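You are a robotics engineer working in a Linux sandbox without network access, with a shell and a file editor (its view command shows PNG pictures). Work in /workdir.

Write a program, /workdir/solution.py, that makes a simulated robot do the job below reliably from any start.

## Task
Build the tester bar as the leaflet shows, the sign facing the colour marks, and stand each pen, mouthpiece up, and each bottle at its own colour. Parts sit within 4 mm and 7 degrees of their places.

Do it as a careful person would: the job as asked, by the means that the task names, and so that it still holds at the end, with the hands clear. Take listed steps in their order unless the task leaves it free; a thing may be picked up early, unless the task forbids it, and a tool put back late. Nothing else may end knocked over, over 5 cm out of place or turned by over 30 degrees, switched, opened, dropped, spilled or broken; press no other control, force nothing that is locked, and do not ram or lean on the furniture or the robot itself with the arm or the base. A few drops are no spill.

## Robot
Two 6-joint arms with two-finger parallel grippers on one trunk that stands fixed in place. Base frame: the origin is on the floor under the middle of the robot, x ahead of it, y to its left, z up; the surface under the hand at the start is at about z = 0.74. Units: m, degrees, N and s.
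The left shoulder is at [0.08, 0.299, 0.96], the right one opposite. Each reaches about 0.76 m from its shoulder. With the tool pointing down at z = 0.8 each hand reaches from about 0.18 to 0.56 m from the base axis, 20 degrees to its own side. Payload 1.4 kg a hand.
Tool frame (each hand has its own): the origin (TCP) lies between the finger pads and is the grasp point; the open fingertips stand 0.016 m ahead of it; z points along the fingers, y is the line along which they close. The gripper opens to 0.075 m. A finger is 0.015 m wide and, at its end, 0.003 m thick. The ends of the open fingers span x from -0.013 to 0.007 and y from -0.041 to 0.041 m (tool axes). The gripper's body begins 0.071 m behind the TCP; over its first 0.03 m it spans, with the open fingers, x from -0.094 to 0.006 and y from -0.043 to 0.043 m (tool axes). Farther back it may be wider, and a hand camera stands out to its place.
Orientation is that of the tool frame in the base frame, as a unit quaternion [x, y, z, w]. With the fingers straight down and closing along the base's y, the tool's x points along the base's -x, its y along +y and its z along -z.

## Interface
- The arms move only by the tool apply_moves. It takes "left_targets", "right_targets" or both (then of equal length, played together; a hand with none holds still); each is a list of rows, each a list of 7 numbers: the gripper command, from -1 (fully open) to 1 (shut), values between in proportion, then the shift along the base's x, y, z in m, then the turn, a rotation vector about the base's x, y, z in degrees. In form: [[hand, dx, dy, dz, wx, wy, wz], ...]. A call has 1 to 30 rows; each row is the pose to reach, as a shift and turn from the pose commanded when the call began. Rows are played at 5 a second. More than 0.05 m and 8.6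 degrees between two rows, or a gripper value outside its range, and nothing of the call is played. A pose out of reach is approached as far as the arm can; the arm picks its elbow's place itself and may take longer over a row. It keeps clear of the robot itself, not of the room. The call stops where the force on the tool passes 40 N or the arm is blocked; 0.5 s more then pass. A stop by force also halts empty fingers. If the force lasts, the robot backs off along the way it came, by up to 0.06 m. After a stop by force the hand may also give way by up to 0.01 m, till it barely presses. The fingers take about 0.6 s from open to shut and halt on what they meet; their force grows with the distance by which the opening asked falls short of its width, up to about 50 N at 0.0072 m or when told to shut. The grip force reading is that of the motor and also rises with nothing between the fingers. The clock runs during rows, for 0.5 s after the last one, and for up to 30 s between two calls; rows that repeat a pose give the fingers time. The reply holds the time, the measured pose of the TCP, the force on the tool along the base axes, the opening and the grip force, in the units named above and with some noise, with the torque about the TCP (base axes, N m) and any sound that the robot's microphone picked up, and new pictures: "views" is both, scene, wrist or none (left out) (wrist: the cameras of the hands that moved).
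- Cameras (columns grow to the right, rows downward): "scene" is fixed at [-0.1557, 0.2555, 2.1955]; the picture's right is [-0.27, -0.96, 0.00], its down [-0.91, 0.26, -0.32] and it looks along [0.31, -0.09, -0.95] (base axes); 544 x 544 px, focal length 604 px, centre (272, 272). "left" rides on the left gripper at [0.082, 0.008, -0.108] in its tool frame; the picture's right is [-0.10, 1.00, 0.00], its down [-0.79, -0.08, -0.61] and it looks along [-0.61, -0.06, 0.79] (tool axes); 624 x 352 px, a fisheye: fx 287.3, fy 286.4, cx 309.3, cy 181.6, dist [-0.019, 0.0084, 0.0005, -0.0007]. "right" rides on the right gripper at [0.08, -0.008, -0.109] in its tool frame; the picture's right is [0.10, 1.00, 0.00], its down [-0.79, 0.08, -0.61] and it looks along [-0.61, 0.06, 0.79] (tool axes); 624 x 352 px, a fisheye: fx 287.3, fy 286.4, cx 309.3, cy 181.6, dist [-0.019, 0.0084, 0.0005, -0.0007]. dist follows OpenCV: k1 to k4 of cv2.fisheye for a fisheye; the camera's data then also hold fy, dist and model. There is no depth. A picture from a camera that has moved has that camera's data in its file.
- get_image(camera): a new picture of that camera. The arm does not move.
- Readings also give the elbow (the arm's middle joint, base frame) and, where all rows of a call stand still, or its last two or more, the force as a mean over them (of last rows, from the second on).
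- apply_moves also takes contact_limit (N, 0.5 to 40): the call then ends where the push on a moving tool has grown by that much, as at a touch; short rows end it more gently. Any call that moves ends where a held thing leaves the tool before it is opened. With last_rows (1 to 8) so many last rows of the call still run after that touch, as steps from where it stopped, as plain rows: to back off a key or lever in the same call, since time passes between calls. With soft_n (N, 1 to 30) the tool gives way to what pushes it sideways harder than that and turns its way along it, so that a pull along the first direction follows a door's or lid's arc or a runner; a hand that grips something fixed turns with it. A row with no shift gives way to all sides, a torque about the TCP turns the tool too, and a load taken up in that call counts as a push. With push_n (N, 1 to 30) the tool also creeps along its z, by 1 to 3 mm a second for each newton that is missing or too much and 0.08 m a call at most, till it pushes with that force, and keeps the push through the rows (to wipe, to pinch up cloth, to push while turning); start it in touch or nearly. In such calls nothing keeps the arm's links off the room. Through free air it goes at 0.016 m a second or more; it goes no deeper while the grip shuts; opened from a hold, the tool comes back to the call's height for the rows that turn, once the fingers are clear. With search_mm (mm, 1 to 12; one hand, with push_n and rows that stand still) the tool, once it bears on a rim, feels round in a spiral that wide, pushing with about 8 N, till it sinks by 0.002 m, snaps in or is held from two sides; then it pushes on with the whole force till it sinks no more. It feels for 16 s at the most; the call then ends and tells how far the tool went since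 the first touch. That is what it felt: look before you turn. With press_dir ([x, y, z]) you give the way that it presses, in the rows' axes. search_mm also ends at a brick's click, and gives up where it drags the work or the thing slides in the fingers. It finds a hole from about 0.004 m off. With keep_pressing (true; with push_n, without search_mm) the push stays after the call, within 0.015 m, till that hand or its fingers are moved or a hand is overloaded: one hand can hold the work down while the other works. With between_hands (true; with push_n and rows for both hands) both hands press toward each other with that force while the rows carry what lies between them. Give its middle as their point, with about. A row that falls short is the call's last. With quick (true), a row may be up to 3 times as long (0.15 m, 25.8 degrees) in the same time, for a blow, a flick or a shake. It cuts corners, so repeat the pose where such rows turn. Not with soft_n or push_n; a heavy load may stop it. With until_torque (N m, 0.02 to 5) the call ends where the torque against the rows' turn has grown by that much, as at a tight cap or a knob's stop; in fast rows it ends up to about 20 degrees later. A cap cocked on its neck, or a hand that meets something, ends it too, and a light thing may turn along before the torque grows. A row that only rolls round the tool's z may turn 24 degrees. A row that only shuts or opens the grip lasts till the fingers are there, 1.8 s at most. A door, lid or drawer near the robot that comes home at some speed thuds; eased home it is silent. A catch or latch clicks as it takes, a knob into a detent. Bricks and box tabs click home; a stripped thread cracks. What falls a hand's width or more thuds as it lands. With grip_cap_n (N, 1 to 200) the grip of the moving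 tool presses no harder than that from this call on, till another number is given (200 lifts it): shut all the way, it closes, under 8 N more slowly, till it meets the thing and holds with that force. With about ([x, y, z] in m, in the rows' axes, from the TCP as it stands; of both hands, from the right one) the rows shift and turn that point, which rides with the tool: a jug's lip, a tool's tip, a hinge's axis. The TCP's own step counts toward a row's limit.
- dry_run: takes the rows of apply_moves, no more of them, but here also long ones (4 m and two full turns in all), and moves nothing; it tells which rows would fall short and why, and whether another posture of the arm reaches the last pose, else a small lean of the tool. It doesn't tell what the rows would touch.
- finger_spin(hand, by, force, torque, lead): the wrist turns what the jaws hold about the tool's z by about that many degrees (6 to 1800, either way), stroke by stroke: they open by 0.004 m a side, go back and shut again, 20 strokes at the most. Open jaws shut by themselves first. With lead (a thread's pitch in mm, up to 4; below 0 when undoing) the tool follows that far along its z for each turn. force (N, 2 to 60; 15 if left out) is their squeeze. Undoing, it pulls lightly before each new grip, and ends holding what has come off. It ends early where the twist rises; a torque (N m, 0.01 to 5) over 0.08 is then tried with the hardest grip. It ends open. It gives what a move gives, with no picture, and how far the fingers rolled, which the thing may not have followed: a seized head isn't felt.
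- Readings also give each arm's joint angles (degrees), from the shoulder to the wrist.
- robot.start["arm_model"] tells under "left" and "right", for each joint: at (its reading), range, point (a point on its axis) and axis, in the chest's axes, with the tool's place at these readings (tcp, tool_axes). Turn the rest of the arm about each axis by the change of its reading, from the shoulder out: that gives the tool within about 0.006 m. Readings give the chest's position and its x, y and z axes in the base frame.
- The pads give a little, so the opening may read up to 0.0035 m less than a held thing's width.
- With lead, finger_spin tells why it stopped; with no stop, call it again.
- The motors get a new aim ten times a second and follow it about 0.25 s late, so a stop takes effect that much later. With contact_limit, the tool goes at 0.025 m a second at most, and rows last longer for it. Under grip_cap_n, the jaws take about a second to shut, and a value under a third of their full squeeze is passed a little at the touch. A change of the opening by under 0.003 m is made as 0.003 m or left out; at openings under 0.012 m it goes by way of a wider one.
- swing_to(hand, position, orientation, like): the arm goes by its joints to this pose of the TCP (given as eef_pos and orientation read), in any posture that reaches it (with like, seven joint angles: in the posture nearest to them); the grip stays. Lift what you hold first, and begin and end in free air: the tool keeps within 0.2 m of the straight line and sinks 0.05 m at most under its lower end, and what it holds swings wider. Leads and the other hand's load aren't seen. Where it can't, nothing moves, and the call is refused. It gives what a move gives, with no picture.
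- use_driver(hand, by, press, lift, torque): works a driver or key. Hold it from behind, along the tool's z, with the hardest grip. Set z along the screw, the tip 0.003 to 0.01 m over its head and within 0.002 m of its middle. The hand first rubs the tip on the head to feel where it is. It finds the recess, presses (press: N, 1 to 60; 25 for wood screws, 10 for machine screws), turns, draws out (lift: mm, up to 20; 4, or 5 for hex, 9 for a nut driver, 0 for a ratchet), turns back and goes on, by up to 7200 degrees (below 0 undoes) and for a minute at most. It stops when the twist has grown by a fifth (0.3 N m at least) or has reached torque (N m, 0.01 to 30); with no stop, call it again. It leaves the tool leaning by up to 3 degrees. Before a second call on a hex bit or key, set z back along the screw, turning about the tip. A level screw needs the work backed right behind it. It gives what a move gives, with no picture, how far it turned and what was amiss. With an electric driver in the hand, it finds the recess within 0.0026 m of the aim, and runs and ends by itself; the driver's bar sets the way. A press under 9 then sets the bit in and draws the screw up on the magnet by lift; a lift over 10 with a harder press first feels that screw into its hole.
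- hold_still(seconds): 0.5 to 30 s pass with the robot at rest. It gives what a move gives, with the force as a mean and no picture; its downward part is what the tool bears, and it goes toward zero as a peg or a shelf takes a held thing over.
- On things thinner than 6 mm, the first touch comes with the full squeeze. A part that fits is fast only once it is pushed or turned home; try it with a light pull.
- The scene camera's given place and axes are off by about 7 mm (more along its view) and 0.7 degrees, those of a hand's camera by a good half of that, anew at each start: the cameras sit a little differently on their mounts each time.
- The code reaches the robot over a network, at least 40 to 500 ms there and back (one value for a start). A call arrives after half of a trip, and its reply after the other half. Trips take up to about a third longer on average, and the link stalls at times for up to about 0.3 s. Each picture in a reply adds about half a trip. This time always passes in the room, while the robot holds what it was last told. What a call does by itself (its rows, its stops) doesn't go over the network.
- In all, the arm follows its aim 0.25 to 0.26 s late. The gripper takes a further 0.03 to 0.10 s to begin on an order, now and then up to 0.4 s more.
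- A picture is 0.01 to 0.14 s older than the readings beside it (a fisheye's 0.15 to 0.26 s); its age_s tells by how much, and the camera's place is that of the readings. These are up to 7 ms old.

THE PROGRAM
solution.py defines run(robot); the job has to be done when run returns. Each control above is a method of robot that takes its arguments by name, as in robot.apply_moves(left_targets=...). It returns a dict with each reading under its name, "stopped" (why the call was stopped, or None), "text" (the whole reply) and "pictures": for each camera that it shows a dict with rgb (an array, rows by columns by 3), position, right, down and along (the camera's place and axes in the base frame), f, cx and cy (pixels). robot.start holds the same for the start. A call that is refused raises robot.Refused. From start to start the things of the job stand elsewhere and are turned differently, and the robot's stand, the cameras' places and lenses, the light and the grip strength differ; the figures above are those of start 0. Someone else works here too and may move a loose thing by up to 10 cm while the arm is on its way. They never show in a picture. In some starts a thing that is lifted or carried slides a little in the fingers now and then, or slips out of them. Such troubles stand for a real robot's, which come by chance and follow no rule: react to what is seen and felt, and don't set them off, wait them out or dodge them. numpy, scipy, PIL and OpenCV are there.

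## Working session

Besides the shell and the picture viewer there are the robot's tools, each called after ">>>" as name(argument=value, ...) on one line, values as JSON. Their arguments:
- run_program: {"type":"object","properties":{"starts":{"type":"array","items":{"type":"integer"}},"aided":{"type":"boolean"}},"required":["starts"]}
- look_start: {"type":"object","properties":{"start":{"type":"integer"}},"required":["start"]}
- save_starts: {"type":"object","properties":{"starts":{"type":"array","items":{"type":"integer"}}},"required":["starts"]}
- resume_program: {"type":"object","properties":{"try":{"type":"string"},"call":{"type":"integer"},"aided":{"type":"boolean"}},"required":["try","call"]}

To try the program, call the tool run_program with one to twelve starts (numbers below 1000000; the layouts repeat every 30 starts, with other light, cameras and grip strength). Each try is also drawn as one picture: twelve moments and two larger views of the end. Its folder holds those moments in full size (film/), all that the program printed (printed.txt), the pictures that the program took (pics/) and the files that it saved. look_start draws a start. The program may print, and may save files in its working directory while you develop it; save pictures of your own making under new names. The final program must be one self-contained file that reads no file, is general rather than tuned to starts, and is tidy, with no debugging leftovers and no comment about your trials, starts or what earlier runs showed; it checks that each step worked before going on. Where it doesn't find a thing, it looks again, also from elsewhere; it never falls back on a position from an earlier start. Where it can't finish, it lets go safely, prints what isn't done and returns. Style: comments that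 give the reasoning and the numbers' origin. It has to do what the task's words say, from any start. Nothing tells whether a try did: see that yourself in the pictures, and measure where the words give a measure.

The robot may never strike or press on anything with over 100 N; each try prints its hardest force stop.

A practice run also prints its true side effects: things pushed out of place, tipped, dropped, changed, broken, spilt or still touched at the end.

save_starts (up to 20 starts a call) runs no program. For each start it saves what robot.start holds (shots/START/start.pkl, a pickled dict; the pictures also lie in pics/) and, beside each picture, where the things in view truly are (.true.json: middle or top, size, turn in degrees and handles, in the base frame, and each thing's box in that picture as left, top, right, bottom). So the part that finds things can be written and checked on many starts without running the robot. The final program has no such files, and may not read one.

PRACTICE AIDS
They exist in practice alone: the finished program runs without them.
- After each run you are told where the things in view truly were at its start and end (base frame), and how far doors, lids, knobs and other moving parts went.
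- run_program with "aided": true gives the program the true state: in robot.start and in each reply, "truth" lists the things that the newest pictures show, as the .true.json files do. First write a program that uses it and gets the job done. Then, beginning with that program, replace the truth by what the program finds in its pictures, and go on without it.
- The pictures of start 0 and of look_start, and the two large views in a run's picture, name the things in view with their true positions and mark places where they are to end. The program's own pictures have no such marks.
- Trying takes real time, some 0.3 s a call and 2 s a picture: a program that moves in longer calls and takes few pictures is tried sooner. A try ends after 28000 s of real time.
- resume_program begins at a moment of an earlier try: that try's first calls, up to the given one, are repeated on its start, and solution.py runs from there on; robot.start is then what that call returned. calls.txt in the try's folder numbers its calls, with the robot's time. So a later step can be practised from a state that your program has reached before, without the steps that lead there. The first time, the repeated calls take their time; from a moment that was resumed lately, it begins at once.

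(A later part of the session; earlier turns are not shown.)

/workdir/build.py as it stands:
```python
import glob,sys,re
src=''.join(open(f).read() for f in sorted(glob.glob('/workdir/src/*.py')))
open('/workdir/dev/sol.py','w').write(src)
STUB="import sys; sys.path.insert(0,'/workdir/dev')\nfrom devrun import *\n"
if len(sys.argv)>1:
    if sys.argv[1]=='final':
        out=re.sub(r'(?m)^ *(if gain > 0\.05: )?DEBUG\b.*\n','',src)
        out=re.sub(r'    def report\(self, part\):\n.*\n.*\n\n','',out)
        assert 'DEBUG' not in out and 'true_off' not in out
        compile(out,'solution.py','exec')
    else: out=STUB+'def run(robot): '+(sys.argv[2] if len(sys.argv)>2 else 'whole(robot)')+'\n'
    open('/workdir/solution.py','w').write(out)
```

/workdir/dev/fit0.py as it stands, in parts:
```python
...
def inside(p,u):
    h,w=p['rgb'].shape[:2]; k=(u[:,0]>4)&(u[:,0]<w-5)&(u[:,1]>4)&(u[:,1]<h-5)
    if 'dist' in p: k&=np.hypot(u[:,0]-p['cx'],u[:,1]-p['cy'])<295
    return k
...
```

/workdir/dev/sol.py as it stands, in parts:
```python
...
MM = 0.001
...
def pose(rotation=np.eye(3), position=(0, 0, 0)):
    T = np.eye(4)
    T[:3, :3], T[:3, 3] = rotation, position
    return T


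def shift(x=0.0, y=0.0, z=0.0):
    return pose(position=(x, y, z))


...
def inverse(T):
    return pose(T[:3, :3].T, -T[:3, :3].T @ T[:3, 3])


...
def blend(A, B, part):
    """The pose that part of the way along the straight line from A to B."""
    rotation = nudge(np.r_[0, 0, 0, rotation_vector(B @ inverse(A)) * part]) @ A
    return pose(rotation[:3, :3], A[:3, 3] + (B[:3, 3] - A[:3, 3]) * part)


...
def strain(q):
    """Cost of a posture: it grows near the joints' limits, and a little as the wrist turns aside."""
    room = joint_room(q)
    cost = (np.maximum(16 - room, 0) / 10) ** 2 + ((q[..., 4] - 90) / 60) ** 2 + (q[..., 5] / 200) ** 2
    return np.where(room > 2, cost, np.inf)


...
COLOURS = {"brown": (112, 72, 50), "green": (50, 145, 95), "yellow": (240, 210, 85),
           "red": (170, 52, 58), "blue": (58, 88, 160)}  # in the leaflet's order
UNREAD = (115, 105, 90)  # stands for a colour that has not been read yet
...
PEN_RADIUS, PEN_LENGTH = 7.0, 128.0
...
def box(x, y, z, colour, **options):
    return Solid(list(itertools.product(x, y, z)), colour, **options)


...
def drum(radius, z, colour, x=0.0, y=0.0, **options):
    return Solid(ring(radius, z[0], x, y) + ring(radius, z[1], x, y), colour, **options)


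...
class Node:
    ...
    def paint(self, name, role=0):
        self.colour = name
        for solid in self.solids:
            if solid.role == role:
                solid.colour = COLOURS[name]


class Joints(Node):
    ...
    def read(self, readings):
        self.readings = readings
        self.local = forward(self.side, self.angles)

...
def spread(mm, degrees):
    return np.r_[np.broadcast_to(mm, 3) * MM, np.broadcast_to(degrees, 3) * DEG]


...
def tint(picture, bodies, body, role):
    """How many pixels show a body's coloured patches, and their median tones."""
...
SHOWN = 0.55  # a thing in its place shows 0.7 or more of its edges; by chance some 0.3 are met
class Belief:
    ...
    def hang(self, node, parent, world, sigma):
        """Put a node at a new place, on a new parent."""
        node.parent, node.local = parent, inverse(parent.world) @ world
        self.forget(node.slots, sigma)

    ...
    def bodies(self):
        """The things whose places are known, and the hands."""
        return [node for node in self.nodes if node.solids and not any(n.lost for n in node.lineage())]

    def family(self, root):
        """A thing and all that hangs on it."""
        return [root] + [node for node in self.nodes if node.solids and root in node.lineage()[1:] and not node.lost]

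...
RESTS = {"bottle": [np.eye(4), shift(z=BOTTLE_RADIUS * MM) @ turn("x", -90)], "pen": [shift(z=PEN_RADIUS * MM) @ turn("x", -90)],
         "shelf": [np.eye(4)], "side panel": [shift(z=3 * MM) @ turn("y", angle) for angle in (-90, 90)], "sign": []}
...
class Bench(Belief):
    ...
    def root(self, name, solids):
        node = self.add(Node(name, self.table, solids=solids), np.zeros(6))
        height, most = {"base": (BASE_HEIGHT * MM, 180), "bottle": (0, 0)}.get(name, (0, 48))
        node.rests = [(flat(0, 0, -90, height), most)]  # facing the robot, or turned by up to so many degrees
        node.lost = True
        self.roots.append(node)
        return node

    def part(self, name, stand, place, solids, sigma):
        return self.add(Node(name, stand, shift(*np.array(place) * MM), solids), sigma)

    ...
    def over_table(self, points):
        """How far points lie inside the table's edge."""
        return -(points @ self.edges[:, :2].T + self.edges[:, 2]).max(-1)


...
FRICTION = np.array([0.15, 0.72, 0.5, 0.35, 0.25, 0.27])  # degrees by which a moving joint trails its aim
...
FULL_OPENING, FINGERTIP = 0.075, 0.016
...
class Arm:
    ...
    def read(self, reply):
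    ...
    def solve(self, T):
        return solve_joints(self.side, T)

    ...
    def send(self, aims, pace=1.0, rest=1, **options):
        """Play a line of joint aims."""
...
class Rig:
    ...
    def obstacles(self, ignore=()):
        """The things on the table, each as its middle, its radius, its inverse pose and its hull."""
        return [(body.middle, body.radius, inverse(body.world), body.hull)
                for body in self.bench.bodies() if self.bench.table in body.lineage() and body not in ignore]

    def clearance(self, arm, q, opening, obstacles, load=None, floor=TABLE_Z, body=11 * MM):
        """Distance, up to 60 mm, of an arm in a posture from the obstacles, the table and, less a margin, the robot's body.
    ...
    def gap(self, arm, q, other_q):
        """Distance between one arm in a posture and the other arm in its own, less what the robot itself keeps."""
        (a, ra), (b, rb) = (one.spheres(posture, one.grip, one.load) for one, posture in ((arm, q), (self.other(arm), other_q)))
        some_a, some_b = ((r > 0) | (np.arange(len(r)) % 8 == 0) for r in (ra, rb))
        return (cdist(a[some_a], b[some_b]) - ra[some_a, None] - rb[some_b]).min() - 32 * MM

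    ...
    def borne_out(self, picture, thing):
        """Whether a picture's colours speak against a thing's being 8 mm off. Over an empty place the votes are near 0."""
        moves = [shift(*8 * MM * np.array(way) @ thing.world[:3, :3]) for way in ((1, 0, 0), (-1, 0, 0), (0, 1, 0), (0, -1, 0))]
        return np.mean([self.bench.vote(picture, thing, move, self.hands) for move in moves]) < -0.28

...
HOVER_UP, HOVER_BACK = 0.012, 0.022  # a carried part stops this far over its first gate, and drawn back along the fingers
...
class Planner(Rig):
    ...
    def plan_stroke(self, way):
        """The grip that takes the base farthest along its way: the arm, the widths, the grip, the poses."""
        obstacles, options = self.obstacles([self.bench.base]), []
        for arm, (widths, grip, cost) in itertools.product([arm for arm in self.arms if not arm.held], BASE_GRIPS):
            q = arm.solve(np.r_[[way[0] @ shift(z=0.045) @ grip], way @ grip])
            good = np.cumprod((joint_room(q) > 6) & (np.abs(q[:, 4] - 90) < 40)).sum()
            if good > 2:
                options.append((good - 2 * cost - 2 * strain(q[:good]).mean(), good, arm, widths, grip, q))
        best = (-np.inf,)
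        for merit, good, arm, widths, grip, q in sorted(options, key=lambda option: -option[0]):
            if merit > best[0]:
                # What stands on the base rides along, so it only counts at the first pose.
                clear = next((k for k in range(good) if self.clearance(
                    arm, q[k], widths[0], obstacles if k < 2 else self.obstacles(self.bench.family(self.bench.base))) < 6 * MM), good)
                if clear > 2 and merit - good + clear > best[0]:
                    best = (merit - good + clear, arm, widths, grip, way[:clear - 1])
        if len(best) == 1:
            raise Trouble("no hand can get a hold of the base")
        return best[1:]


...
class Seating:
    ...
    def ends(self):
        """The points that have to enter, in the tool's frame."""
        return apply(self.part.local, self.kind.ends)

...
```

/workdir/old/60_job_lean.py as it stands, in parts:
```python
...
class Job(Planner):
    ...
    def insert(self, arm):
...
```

```bash
cd /workdir && sed -n 1830,2280p solution.py
```

```text
            if self.through(gate):
                return
            arm.relax()
            arm.line(shift(z=4 * MM) @ arm.tool)
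        raise Trouble(f"the {label(self.part)} does not go in")

    def lower(self, gates):
        """Bring the part home, and make sure of it, as only then it stays standing when the fingers open."""
        for gate in gates:
            if not self.through(gate):
                self.enter(gate)
        if not len(gates):
            self.arm.settle(self.tool(3 * MM), self.ends)
        for force in (1, 2.5, 4):
            if self.misses()[:, 2].max() > 1.2 * MM:
                self.arm.press(self.tool(-0.5 * MM), self.ends.mean(0), force)
        self.arm.relax()
        if len(gates):
            self.observe()
            if self.misses()[:, 2].max() > 3.5 * MM:
                raise Trouble(f"the {label(self.part)} does not go home")


class Job(Planner):
    """The steps of the job, each checked by a picture."""

    def __init__(self, robot):
        super().__init__(robot)
        bench = self.bench
        self.parts = [*bench.panels, bench.shelf, bench.sign, *bench.pens, *reversed(bench.bottles)]  # in the leaflet's order
        self.done, self.inspected = set(), False
        self.arranged = None  # where the base lay when all parts were found to be in reach
        self.source = None  # what the part that was taken last stood on, and where
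        self.tints = {}

    # ------------------------------------------------------------ finding everything

    def survey(self):
        """Find the things from above, and confirm them with the hands' cameras."""
        bench = self.bench
        for arm in self.arms:
            self.calibrate(arm, Picture(self.robot.start["pictures"][arm.side], arm.camera))
            self.park(arm, 88)
        scene = self.picture()
        doubtful = bench.sweep(scene, *WHOLE_TABLE)
        bench.measure_table(scene)
        for side, yaw in OVERVIEWS:
            if doubtful:
                picture, seen = self.overview(side, yaw, doubtful)
                doubtful = [root for root in doubtful if root not in seen]
                if side == "right":  # the two cameras' casts differ
                    self.note_tints(picture, [part for part in bench.pens + bench.bottles if self.root_of(part) in seen])
        self.confirm(doubtful)

    def read_colours(self):
        """Name the pens and the bottles; the right camera looks closer at those that it has hardly seen."""
        for group in (self.bench.pens, self.bench.bottles):
            for part in group:
                for aside in (0, 35, -35):
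                    if self.tints.get(part, [0])[0] < 40:
                        self.note_tints(self.look_at(self.root_of(part), self.arms[1], aside=aside), [part])
                if not self.tints[part][0]:
                    raise Trouble(f"a {part.name}'s colour cannot be seen")
        for group in (self.bench.pens, self.bench.bottles):
            for part, name in zip(group, name_colours(np.array([self.tints[part][1] for part in group]))):
                part.paint(name)

    def overview(self, side, yaw, roots):
        """Look over the table along a heading. Returns the picture and those of the things that it confirms."""
        arm = self.arms[list(SIDES).index(side)]
        self.travel(arm, arm.solve(hand(apply(flat(*shoulder(side)[:2], yaw), (0.23, 0, 1.04)), yaw, 8)))
        picture = self.picture(arm)
        return picture, [root for root in roots if self.in_view(picture, root) and self.find(picture, root)
                         and self.shares[None] >= SURE]

    def confirm(self, roots):
        """Look at some things from near by. Those that are not there count as lost."""
        for root in roots:
            arm = min(self.arms, key=lambda arm: np.linalg.norm(root.world[:3, 3] - shoulder(arm.side)) + bool(arm.held))
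            with contextlib.suppress(Trouble):
                self.look_at(root, arm)

    def hunt(self):
        """Search for the lost things: from above, then with the hands' cameras."""
        bench = self.bench
        for side, yaw in [("scene", 0), *OVERVIEWS, *[(side, yaw - 18) for side, yaw in OVERVIEWS]]:
            if not any(root.lost for root in bench.roots):
                break
            if side == "scene":
                for arm in self.arms:
                    self.park(arm, 88)
                picture, area = self.picture(), WHOLE_TABLE
                for root in bench.standing():  # the closer looks have since corrected the things, but not this camera
                    self.locate(picture, root)
            else:
                picture, _ = self.overview(side, yaw, bench.standing()[1:])
                area = apply(flat(*shoulder(side)[:2], yaw), (0.36, 0, 0))[:2], (0.24, 0.24)
            self.confirm(bench.sweep(picture, *area))
        if any(root.lost for root in bench.roots):
            raise Trouble("not found: " + ", ".join(label(root) for root in bench.roots if root.lost))

    def note_tints(self, picture, parts):
        """Keep each part's tint from the picture that shows the most of it."""
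        for part in parts:
            new = tint(picture, self.bench.bodies(), part, 0)
            self.tints[part] = max(self.tints.get(part, new), new, key=first)

    def root_of(self, part):
        return part if part.parent is self.bench.table else part.parent

    def approach(self, arm, thing, poses):
        """Take the hand through poses in a thing's frame. It looks from each, as someone may move the thing."""
        root, planned = self.root_of(thing), thing.world
        self.travel(arm, arm.solve(planned @ poses[0]))
        for k, T in enumerate(poses):
            if k:
                arm.settle(thing.world @ T, tolerance=3 * MM)
            found = self.find(self.picture(arm), root)
            if not found or np.any(np.greater(apart(planned, thing.world), (0.02, 10))):
                arm.line(shift(z=0.03) @ arm.tool @ inverse(T) @ poses[0])
                self.look_at(root, arm, self.picture(arm))
                raise Trouble(f"the {label(root)} has moved")

    # ------------------------------------------------------------ the base

    def arrange(self, parts):
        """Slide the base to where the hands can reach all its holes."""
        base = self.bench.base
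        way, blocking = self.plan_slide(parts)
        for bottle in blocking:
            self.set_aside(bottle, way)
        if len(way) > 1:
            self.stroke(way)
        if np.all(np.less(apart(base.world, way[-1]), (0.03, 12))) and self.rehearse(parts, base.world) < np.inf:
            self.arranged = base.world

    def stroke(self, way):
        """Drag the base along its way, as far as one grip takes it."""
        base = self.bench.base
        arm, (opening, width), grip, poses = self.plan_stroke(way)
        arm.set_grip(opening)
        self.approach(arm, base, [shift(z=0.045) @ grip, shift(z=0.012) @ grip])
        held = None
        try:
            arm.settle(base.world @ grip, tolerance=MM)
            if arm.tool[2, 3] - (base.world @ grip)[2, 3] > 3.5 * MM:
                raise Trouble("the fingers missed the base's holes")
            arm.set_grip(width - 8 * MM)  # gives the full squeeze, yet fingers that have missed reach no other hole
            if abs(arm.width - width) > 4 * MM:
                raise Trouble("the fingers missed the base's holes")
            held = inverse(base.world) @ arm.tool
            arm.follow(arm.solve(poses[1:] @ held), 0.35)
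        finally:
            arm.relax()
            if held is not None:
                lies = arm.tool @ inverse(held)
                self.bench.stand(base, flat(*lies[:2, 3], yaw_of(lies), base.world[2, 3]), 5, 3)
            arm.set_grip(opening)
            arm.line(shift(z=0.06) @ arm.tool)
        self.look_at(base, arm, self.picture(arm))

    def free_spots(self, thing, way, near):
        """Spots on the table for a thing, off the base's way: those with the most room first, and then the nearest."""
        spots = np.array(list(itertools.product(np.arange(0.28, 0.5, 0.02), np.arange(-0.45, 0.55, 0.02))))
        others = np.vstack([self.outline(root) for root in self.bench.standing() if root is not thing])
        room = np.minimum.reduce([cdist(spots, others).min(1), self.base_gaps(way, spots).min(0), self.bench.over_table(spots)])
        merit = np.minimum(room, 0.09) - 0.1 * np.linalg.norm(spots - near, axis=1)
        return [spots[k] for k in np.argsort(-merit)[:90:3] if room[k] > 0.04]

    def cost_from(self, part, place, seat):
        """What bringing a part to its seat would cost if it had been put at a place on the table."""
        kept = part.parent, part.local, part.fallen, [arm.held for arm in self.arms]
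        part.parent, part.local = self.bench.table, inverse(self.bench.table.world) @ place
        part.fallen = is_fallen(part, place)
        for arm in self.arms:
            arm.held = None
        cost = self.choose(part, seat).cost
        part.parent, part.local, part.fallen, (self.arms[0].held, self.arms[1].held) = kept
        return cost

    def set_aside(self, part, way):
        """Put a bottle or a fallen part on a free spot, off the base's way, from which it can be brought to its seat."""
        table, seat, options = self.bench.table, way[-1] @ self.seat(part), []
        side = "left" if part.name in ("side panel", "shelf") or seat[1, 3] > 0.2 else "right"
        others = np.vstack([self.outline(root) for root in self.bench.standing() if root is not part])
        rests, turns = (RESTS[part.name], (-90, 90, 45, 135, -45, -135)) if part.fallen else ([np.eye(4)], [-90])
        for spot, rest, yaw in itertools.product(self.free_spots(part, way, (0.36, 0.2 * SIDES[side])), rests, turns):
            place = flat(*spot, heading(side, spot) + yaw, table.world[2, 3]) @ shift(*-apply(rest, part.centre)[:2]) @ rest
            plan = self.choose(part, place) if cdist(apply(place, part.skin)[:, :2], others).min() > 0.015 else NO_PLAN
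            if plan.arm:
                options.append((plan.cost + min(self.cost_from(part, place, seat), 50), plan, place))
                if options[-1][0] < 4 + len(options) / 2:  # the longer the search, the less is asked
                    break
        if not options:
            raise Trouble(f"the {label(part)} cannot be taken to a free spot")
        _, plan, place = min(options, key=first)
        self.shunned[part, plan.arm, plan.grasp] += 0.7
        if not plan.arm.held:
            self.fetch(part, plan)
        self.put(plan.arm, table, inverse(table.world) @ place, [])
        self.look_at(part, plan.arm, self.picture(plan.arm))

    # ------------------------------------------------------------ taking a part

    def fetch(self, part, plan):
        bench, arm, kind = self.bench, plan.arm, kind_of(part)
        standoff, near, entry, held, lifted = kind.pick_poses[plan.grasp, plan.pick]
        _, tip = kind.picks[plan.pick]
        arm.grip = kind.opening
        self.approach(arm, part, [standoff, near])
        stood = part.world
        arm.settle(stood @ entry, tolerance=2 * MM)
        if tip:  # the far finger draws the sign's top along
            arm.grip = 0.016
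            with contextlib.suppress(Trouble):  # the robot stops if the sign, cocked between the fingers, comes free
                arm.line(stood @ held, 0.2)
            arm.settle(stood @ held, tolerance=4 * MM)
        arm.grip = 0
        arm.send([arm.aim], rest=3)
        if abs(arm.width + 0.8 * MM - kind.width) > 2.2 * MM:
            arm.set_grip(kind.opening)
            arm.line(stood @ standoff)
            if part.parent is bench.table:
                self.look_at(part, arm, self.picture(arm))
            else:
                self.check(part)
            raise Trouble(f"the fingers missed the {label(part)}")
        # The pads centre the part and turn it into their plane; within that plane it stays as it stood.
        off = inverse(arm.tool) @ stood @ held
        local = shift(off[0, 3], 0, off[2, 3]) @ turn("y", rotation_vector(off)[1] / DEG) @ inverse(kind.grasps[plan.grasp])
        arm.held, arm.plan, self.source = part, plan, (part.parent, part.local)
        bench.hang(part, arm.joints, arm.tool @ local, np.zeros(6))
        bench.loosen(part, SLIDING if tip else GRIPPED, arm.tool)
        arm.line(shift(*(stood @ (lifted - held))[:3, 3]) @ arm.tool, 0.3)
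        self.lift_clear(arm)

    def lift_clear(self, arm):
        """Raise a held part straight out of the tester bar, if it is in it or close over it."""
        base, part, kind = self.bench.base, arm.held, kind_of(arm.held)
        # It is taken both as last seen and as first gripped, so that no misread picture leaves it caught in a hole.
        feet = apply(inverse(base.world), [T[:3, 3] for T in (part.world, arm.tool @ inverse(kind.grasps[arm.plan.grasp]))])
        if np.all(np.abs(feet[:, :2]) < (0.135, 0.065), axis=1).any():
            rise = self.seat(part)[2, 3] + kind.gates[0] + 0.025 - feet[:, 2].min()
            if rise > 3 * MM:
                arm.line(shift(z=rise) @ arm.tool, 0.3)

    # ------------------------------------------------------------ putting it in its place

    def post_watcher(self, arm, target, toward, busy):
        """Bring the other hand's camera to where it sees a point. Returns that arm, or None if it cannot."""
        watcher = self.other(arm)
        for q in itertools.islice(self.viewpoints(watcher, target, 0.22, toward, busy), 0, 0 if watcher.held else 6):
            spare, way = self.route(watcher, q)
            if spare > -0.2 * ROOMY:
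                with contextlib.suppress(Trouble):
                    watcher.follow(way)
                    return watcher
        if min(self.gap(arm, q, watcher.joints.angles) for q in busy) < ROOMY:
            self.park(watcher)
        return None

    def put(self, arm, root, place, gates):
        """Bring the held part to a place in a thing's frame and let it go there. Returns the arm that watched."""
        part, kind = arm.held, kind_of(arm.held)
        plan = self.choose(part, root.world @ place)
        if not plan.arm:
            raise Trouble(f"the {label(part)}'s place is out of reach")
        spin = turn("z", kind.puts[plan.put])
        seating = Seating(self, arm, root, place @ spin)
        planned = seating.goal()
        self.travel(arm, arm.solve(seating.tool(max(gates, default=0) + HOVER_UP) @ shift(z=-HOVER_BACK)))
        if len(gates):
            seating.watcher = self.post_watcher(arm, seating.goal(gates[0] + 0.01)[:3, 3], yaw_of(root.world) + kind.sides,
                                                arm.solve(kind.put_poses(planned, plan.grasp)[0]))
        seating.observe()
        if np.any(np.greater(apart(planned, seating.goal()), (0.02, 8))):
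            raise Trouble(f"the {root.name} has moved")
        seating.lower(gates)
        # Once let go, a part settles most of the way into its place.
        height, arm.held = abs(seating.misses()[:, 2].mean()), None
        part.fallen = root is self.bench.table and is_fallen(part, root.world @ place)
        self.bench.hang(part, root, blend(root.world @ place, part.world @ inverse(spin), 0.3), spread((1, 1, max(height / MM, 1)), 1.5))
        arm.set_grip(kind.opening)
        arm.line(arm.tool @ shift(z=-0.05))
        return seating.watcher

    def mount(self, part):
        """Bring a part to its seat, and see that it sits there."""
        base = self.bench.base
        plan = self.choose(part, base.world @ self.seat(part))
        if not plan.arm and part.fallen:
            return self.set_aside(part, base.world[None])
        if not plan.arm:
            self.arranged = None
            raise Trouble(f"the {label(part)} is out of reach")
        self.shunned[part, plan.arm, plan.grasp] += 0.7  # another try then takes another grasp
        if not plan.arm.held:
            self.fetch(part, plan)
        watcher = self.put(plan.arm, base, self.seat(part), kind_of(part).gates)
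        self.check(part, [eye for eye in (watcher, plan.arm) if eye])

    def sits(self, part):
        """Whether a part is in its seat, to within some three quarters of the 4 mm and 7 degrees allowed."""
        off = inverse(self.bench.base.world @ self.seat(part)) @ part.world
        return np.abs(apply(off, part.centre) - part.centre).max() < 3.2 * MM and tilt_of(off) < 6

    def views(self, part, eyes):
        """Pictures of a part: from where some hands are, and then from each of its good sides."""
        yield from map(self.picture, eyes)
        target = apply(part.world, part.centre + (0, 0, 0.4 * np.ptp(part.corners[:, 2])))
        for side in kind_of(part).sides:
            toward = yaw_of(part.parent.world) + side
            arm = min(self.arms, key=lambda arm: abs(wrap(heading(arm.side, target) - toward)) / 200
                      + np.linalg.norm(target - shoulder(arm.side)) + bool(arm.held))
            if self.face(arm, target, 0.22, toward):
                yield self.picture(arm)

    def check(self, part, eyes=()):
        """Make sure that a part is on its stand or, if it is on the base, that it sits in its seat and so is done."""
        bench, seen = self.bench, 0
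        self.done.discard(part)
        for picture in self.views(part, eyes):
            if self.find(picture, part.parent) and not self.edge_on(picture, part):
                share = self.locate(picture, part, ASTRAY, None, CLEAR_GAIN)
                # The edges of yellow on wood are faint, so the colours may make up for some of them.
                shown = share >= SHOWN or share >= SHOWN - 0.15 and part.colour == "yellow" and self.borne_out(picture, part)
                seen += shown
                if shown and part.parent is bench.base and self.sits(part):
                    return self.done.add(part)
                if seen == 2:
                    break
        if not seen:
            bench.lose(part)
        if not seen or part.parent is bench.base:
            raise Trouble(f"the {label(part)} does not sit in its place")

    # ------------------------------------------------------------ the whole

    def inspect(self):
        """Look the finished bar over, as later steps may have disturbed earlier ones."""
        base, shown = self.bench.base, collections.Counter()
        for arm, aside in zip(self.arms, (-25, 25)):
            self.look_at(base, arm, aside=wrap(yaw_of(base.world) + 90 + aside - heading(arm.side, base.world[:3, 3])))
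            for part in self.parts:
                shown[part] = np.fmax(shown[part], self.shares[part])
        for part in self.parts:
            if shown[part] < SHOWN or not self.sits(part):
                self.check(part)
        self.inspected = True

    def step(self, parts):
        """Do the next thing that is needed for the first of these parts."""
        bench, base = self.bench, self.bench.base
        if any(root.lost for root in bench.roots):
            self.hunt()
        elif not bench.pens[0].colour:
            self.read_colours()
        elif not parts:
            self.inspect()
        elif self.arranged is None:
            for arm in self.arms:
                if arm.held:
                    self.park(arm)
            self.arrange(parts)
        elif np.any(np.greater(apart(self.arranged, base.world), (0.02, 8))) and self.rehearse(parts, base.world) == np.inf:
            self.arranged = base.world  # should sliding it back fail, the parts in reach can still be done
            self.arrange(parts)
        else:
            self.mount(parts[0])

    def recover(self):
        """After a trouble, see what the hands still hold, and take that clear of the base."""
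        self.call("hold_still", seconds=0.5)
        for arm in self.arms:
            if arm.bereft:
                self.trace(arm)
            elif arm.held:
                self.lift_clear(arm)

    def trace(self, arm):
        """Look for a part that has slipped out of the fingers close over its stand or its seat; else it is lost."""
        bench, part, arm.held = self.bench, arm.held, None
        print(f"the {label(part)} has slipped out of the fingers")
        over = [(root, root.world @ place) for root, place in (self.source, (bench.base, self.seat(part)))
                if root is not bench.table and np.linalg.norm((root.world @ place - part.world)[:2, 3]) < 0.03]
        if over:
            bench.hang(part, *over[-1], ASTRAY)
            part.fallen = False
        else:
            bench.lose(part)
        arm.line(arm.tool @ shift(z=-0.03))
        arm.set_grip(FULL_OPENING / 2)
        if over:
            self.check(part)

    def work(self):
        """Take steps until all is done and inspected, or until one part has used up its tries."""
        tries = collections.Counter()
        while not self.inspected:
            parts = [part for part in self.parts if part not in self.done]
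            tries[len(parts)] += 3 if any(root.lost for root in self.bench.roots) else 1  # a hunt is many looks in itself
            if tries[len(parts)] > 14:
                return
            try:
                self.step(parts)
            except Trouble as trouble:
                print(trouble)
                with contextlib.suppress(Trouble):
                    self.recover()

    def set_down(self, arm):
        """Lower what a hand holds to a free spot of the table, and let it go there."""
        part = arm.held
        for spot in self.free_spots(part, self.bench.base.world[None], apply(flat(*shoulder(arm.side)[:2], 0), (0.3, 0, 0))[:2]):
            T = flat(*spot, heading(arm.side, spot) - yaw_of(arm.tool) + 180) @ pose(arm.tool[:3, :3])
            T[2, 3] = TABLE_Z + 2 * MM - apply(T, arm.load)[:, 2].min()
            if strain(arm.solve(T)) < np.inf and self.clearance(arm, arm.solve(shift(z=0.02) @ T), 0, self.obstacles(), arm.load) > 0.01:
                self.travel(arm, arm.solve(shift(z=0.06) @ T))
                with contextlib.suppress(Trouble):  # the part may meet the table early
                    arm.settle(T)
                arm.held = None
                self.bench.lose(part)
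                arm.set_grip(FULL_OPENING)
                return arm.line(shift(z=0.1) @ arm.tool)

    def finish(self):
        """Leave the hands empty and clear, and tell what is not done."""
        for arm in self.arms:
            with contextlib.suppress(Trouble):
                if arm.held:
                    self.set_down(arm)
            with contextlib.suppress(Trouble):
                self.park(arm, 88)
        undone = [label(part) for part in self.parts if part not in self.done]
        print("not done: " + ", ".join(undone) if undone else "all parts are in their places" if self.inspected
              else "all parts were put in their places, but the last look at them failed")


def run(robot):
    job = Job(robot)
    try:
        with contextlib.suppress(Trouble):  # what the first look misses is hunted for later
            job.survey()
        job.work()
    finally:
        job.finish()
```

```bash
cd /workdir && cp -r src old/src_ctx6 && grep -n "role" src/*.py dev/devrun.py dev/mock.py | cut -c1-170; awk 'length>130{print FILENAME":"FNR": "$0}' src/*.py | grep -v DEBUG; tail -c 50 src/10_geom.py | od -c | tail -3; head -c 30 src/20_shapes.py | od -c | head -2; cat dev/ends.py; cat mk.sh
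```

```text
src/20_shapes.py:27:    def __init__(self, corners, colour, print_only=False, role=None, edges=True, glossy=False):
src/20_shapes.py:29:        self.colour, self.print_only, self.role, self.glossy = colour, print_only, role, glossy
src/20_shapes.py:115:    return ([drum(PEN_RADIUS - 0.3, (low, high), colour, role=0 if colour is UNREAD else None) for low, high, colour in bands]
src/20_shapes.py:122:    return [drum(radius, (0.4, 3.6), IVORY), drum(radius, (3.6, 36), colour, role=0),
src/20_shapes.py:124:            Solid(ring(7.6, 42.1) + ring(7.3, BOTTLE_HEIGHT - 3) + ring(5, BOTTLE_HEIGHT - 0.3), colour, role=0)]
src/30_vision.py:115:    def paint(self, name, role=0):
src/30_vision.py:118:            if solid.role == role:
src/30_vision.py:291:def tint(picture, bodies, body, role):
src/30_vision.py:293:    patches = [solid for solid in body.solids if solid.role == role]
src/20_shapes.py:170:     return [box(span(0, 45), span(0, 45), (-50, 310), DARK, edges=False), box((-45, 285), span(0, 40), (20, 100), WHITE, edges=False)]
src/40_arm.py:158:         self.send([q - self.joints.offsets + self.sag + lead + FRICTION * np.tanh((q - self.joints.angles + lead / 2) / 0.2)], pace)
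src/45_rig.py:151:         costs = strain(postures) + 2.5 * far + (aside / 35) ** 2 + ((down - 45) / 25) ** 2 + (skew / 35) ** 2 + ((gaze - 22) / 12) ** 2
src/45_rig.py:264:         if share >= SHOWN and root.name in RESTS and not self.borne_out(picture, root):  # a lone part's few edges may fit by chance
src/50_plan.py:17:     def __init__(self, width, opening, grasps, gates, sides, lift=None, ends=((0, 0, 0),), spins=(0,), seat_spins=(0,), tips=(0,)):
src/50_plan.py:20:         self.grasps = [hand(np.array(point) * MM, yaw, pitch) @ shift(z=0 if lift else -FINGERTIP) for _, point, yaw, pitch in grasps]
src/50_plan.py:41:         return np.array([shift(z=height) for height in (self.gates[0] + HOVER_UP, self.gates[0], 0, 0)]) @ seat @ self.homes[grasp]
src/50_plan.py:66:     "bottle": Kind(14.6, 30, [(((pitch - 40) / 20) ** 2, (0, -max(pitch - 26, 0) / 6, 62.5), 90, pitch) for pitch in (32, 40, 48, -20)],
src/50_plan.py:94: BASE_GRIPS = [(np.array(widths) * MM, hand(np.array([x, y, -5]) * MM, yaw + flip, pitch) @ shift(z=-FINGERTIP), cost + (pitch - 15) ** 2 / 900)
src/50_plan.py:211:         free = (gap > min(6 * MM, gap[start] - MM)) & (bench.over_table(poses[:, :2, 3]) > min(0.05, bench.over_table(now[:2, 3]) - MM))
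src/50_plan.py:268:                     arm, q[k], widths[0], obstacles if k < 2 else self.obstacles(self.bench.family(self.bench.base))) < 6 * MM), good)
src/60_job.py:390:         self.bench.hang(part, root, blend(root.world @ place, part.world @ inverse(spin), 0.3), spread((1, 1, max(height / MM, 1)), 1.5))
src/60_job.py:528:             if strain(arm.solve(T)) < np.inf and self.clearance(arm, arm.solve(shift(z=0.02) @ T), 0, self.obstacles(), arm.load) > 0.01:
0000040   T   ,       t   w   i   s   t   s   [   3   :   ]   ]   )  \n
0000060  \n  \n
0000062
0000000  \n   #       -   -   -   -   -   -   -   -   -   -   -   -   -
0000020   -   -   -   -   -   -   -   -   -   -   -   -   -   -
import sys,glob,cv2,numpy as np
ims=[]
for d in sorted(glob.glob(f'/workdir/runs/{sys.argv[1]}_start*')):
    f=sorted(glob.glob(d+'/film/*.png')); a,b=cv2.imread(f[0]),cv2.imread(f[-1])
    s=a.shape[0]/544
    crop=lambda im: cv2.resize(im[int(110*s):int(400*s),int(20*s):int(440*s)],(420,290))
    im=np.hstack([crop(a),crop(b)]); cv2.putText(im,d.split('start')[1],(5,25),0,0.9,(0,0,255),2); ims.append(im)
while len(ims)%2: ims.append(ims[0]*0)
cv2.imwrite('/workdir/v/ends.png',np.vstack([np.hstack(ims[k:k+2]) for k in range(0,len(ims),2)]))
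#!/bin/bash
# mk.sh MODE FROM TO : mock runs on both CPUs
export OMP_NUM_THREADS=1; cd /workdir
m=$1; shift; if [ $# = 2 ] && [ $2 -gt $1 ]; then L=$(seq $1 $2); else L="$@"; fi
echo $L | tr ' ' '\n' | xargs -P2 -n1 python3 dev/mock.py $m > /tmp/mk.txt 2>&1; sort -n /tmp/mk.txt | cut -c1-330
```

```bash
cd /workdir && cat > /tmp/e1.py <<'E'
import sys; sys.path.insert(0,'dev'); from ed import *
s=open(G).read(); open(G,'w').write(s.rstrip('\n')+'\n\n')
sub(S,'print_only=False, role=None, edges','print_only=False, flavour=False, edges')
sub(S,'''self.colour, self.print_only, self.role, self.glossy = colour, print_only, role, glossy''',
 '''self.colour, self.print_only, self.glossy = colour, print_only, glossy
        self.flavour = flavour  # whether its colour tells the part's flavour''')
sub(S,'''    return ([drum(PEN_RADIUS - 0.3, (low, high), colour, role=0 if colour is UNREAD else None) for low, high, colour in bands]''',
 '''    return ([drum(PEN_RADIUS - 0.3, (low, high), colour, flavour=colour is UNREAD) for low, high, colour in bands]''')
sub(S,'drum(radius, (3.6, 36), colour, role=0)','drum(radius, (3.6, 36), colour, flavour=True)')
sub(S,'BOTTLE_HEIGHT - 0.3), colour, role=0)]','BOTTLE_HEIGHT - 0.3), colour, flavour=True)]')
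sub(V,'def paint(self, name, role=0):','def paint(self, name):')
sub(V,'if solid.role == role:\n                solid.colour = COLOURS','if solid.flavour:\n                solid.colour = COLOURS')
sub(V,'def tint(picture, bodies, body, role):','def tint(picture, bodies, body):')
sub(V,'if solid.role == role]','if solid.flavour]')
sub(J,'tint(picture, self.bench.bodies(), part, 0)','tint(picture, self.bench.bodies(), part)')
sub(S,'DARK, edges=False), box((-45, 285)','DARK, edges=False),\n            box((-45, 285)')
sub(A,'''        self.send([q - self.joints.offsets + self.sag + lead + FRICTION * np.tanh((q - self.joints.angles + lead / 2) / 0.2)], pace)''',
'''        friction = FRICTION * np.tanh((q - self.joints.angles + lead / 2) / 0.2)
        self.send([q - self.joints.offsets + self.sag + lead + friction], pace)''')
sub(R,'''        costs = strain(postures) + 2.5 * far + (aside / 35) ** 2 + ((down - 45) / 25) ** 2 + (skew / 35) ** 2 + ((gaze - 22) / 12) ** 2''',
'''        costs = (strain(postures) + 2.5 * far + (aside / 35) ** 2 + ((down - 45) / 25) ** 2
                 + (skew / 35) ** 2 + ((gaze - 22) / 12) ** 2)''')
sub(R,'''        if share >= SHOWN and root.name in RESTS and not self.borne_out(picture, root):  # a lone part's few edges may fit by chance''',
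'''        # A lone part's few edges may fit by chance.
        if share >= SHOWN and root.name in RESTS and not self.borne_out(picture, root):''')
sub(P,'ends=((0, 0, 0),), spins=(0,), seat_spins=(0,), tips=(0,)):','ends=((0, 0, 0),),\n                 spins=(0,), seat_spins=(0,), tips=(0,)):')
sub(P,'else -FINGERTIP) for _, point, yaw, pitch in grasps]','else -FINGERTIP)\n                       for _, point, yaw, pitch in grasps]')
sub(P,'''        return np.array([shift(z=height) for height in (self.gates[0] + HOVER_UP, self.gates[0], 0, 0)]) @ seat @ self.homes[grasp]''',
'''        heights = self.gates[0] + HOVER_UP, self.gates[0], 0, 0
        return np.array([shift(z=height) for height in heights]) @ seat @ self.homes[grasp]''')
sub(P,'62.5), 90, pitch) for pitch in (32, 40, 48, -20)],','62.5), 90, pitch)\n                              for pitch in (32, 40, 48, -20)],')
sub(P,'@ shift(z=-FINGERTIP), cost + (pitch - 15) ** 2 / 900)','@ shift(z=-FINGERTIP),\n               cost + (pitch - 15) ** 2 / 900)')
sub(P,'''        free = (gap > min(6 * MM, gap[start] - MM)) & (bench.over_table(poses[:, :2, 3]) > min(0.05, bench.over_table(now[:2, 3]) - MM))''',
'''        inside = bench.over_table(poses[:, :2, 3])
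        free = (gap > min(6 * MM, gap[start] - MM)) & (inside > min(0.05, inside[start] - MM))''')
sub(P,'''        obstacles, options = self.obstacles([self.bench.base]), []''','''        # What stands on the base rides along, so it only counts at the first pose.
        at_first, later = self.obstacles([self.bench.base]), self.obstacles(self.bench.family(self.bench.base))
        options = []''')
sub(P,'''                # What stands on the base rides along, so it only counts at the first pose.
                clear = next((k for k in range(good) if self.clearance(
                    arm, q[k], widths[0], obstacles if k < 2 else self.obstacles(self.bench.family(self.bench.base))) < 6 * MM), good)''',
'''                clear = next((k for k in range(good)
                              if self.clearance(arm, q[k], widths[0], at_first if k < 2 else later) < 6 * MM), good)''')
sub(J,'''        self.bench.hang(part, root, blend(root.world @ place, part.world @ inverse(spin), 0.3), spread((1, 1, max(height / MM, 1)), 1.5))''',
'''        settled = blend(root.world @ place, part.world @ inverse(spin), 0.3)
        self.bench.hang(part, root, settled, spread((1, 1, max(height / MM, 1)), 1.5))''')
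sub(J,'''            if strain(arm.solve(T)) < np.inf and self.clearance(arm, arm.solve(shift(z=0.02) @ T), 0, self.obstacles(), arm.load) > 0.01:''',
'''            over = arm.solve(shift(z=0.02) @ T)
            if strain(arm.solve(T)) < np.inf and self.clearance(arm, over, 0, self.obstacles(), arm.load) > 0.01:''')
E
python3 /tmp/e1.py && grep -n "tint(" dev/*.py | grep -v "^dev/sol.py" | head; python3 build.py final && python3 dev/unused.py
cat > dev/ends.py <<'E'
import sys,glob,cv2,numpy as np
ds=sorted(glob.glob(f'/workdir/runs/{sys.argv[1]}_start*'))
if len(sys.argv)>2: ds=[d for d in ds if d.split('start')[1] in sys.argv[2:]]
ims=[]
for d in ds:
    f=sorted(glob.glob(d+'/film/*.png')); a,b=cv2.imread(f[0]),cv2.imread(f[-1])
    s=a.shape[0]/544
    crop=lambda im: cv2.resize(im[int(60*s):int(380*s),int(20*s):int(540*s)],(455,280),interpolation=cv2.INTER_AREA)
    im=np.hstack([crop(a),crop(b)]); cv2.putText(im,d.split('start')[1],(5,25),0,0.9,(0,0,255),2); ims.append(im)
while len(ims)%2: ims.append(ims[0]*0)
cv2.imwrite('/workdir/v/ends.png',np.vstack([np.hstack(ims[k:k+2]) for k in range(0,len(ims),2)]))
E
time ./mk.sh m 200 207
```

```text
unused run [2281]
local unused try_at 1432 ['shares']
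[]
200 ok 40s st1 c4 moved panel block [ 0.02 -0.03]  
201 ok 48s st1 c7 moved base [ 0.06 -0.01]  
202 ok 56s st1 c3 moved sign block [0.02 0.05]  
203 ok 75s st1 c2 moved base [-0.08  0.04]  
204 ok 56s st1 c2 moved red bottle [0.   0.04]  
205 ok 51s st1 c1 moved panel block [-0.05 -0.03]  
206 ok 55s st1 c1  
207 ok 43s st1 c4 moved pen block [-0.04 -0.03]  
real	3m41.880s
user	7m4.352s
sys	0m3.074s
```

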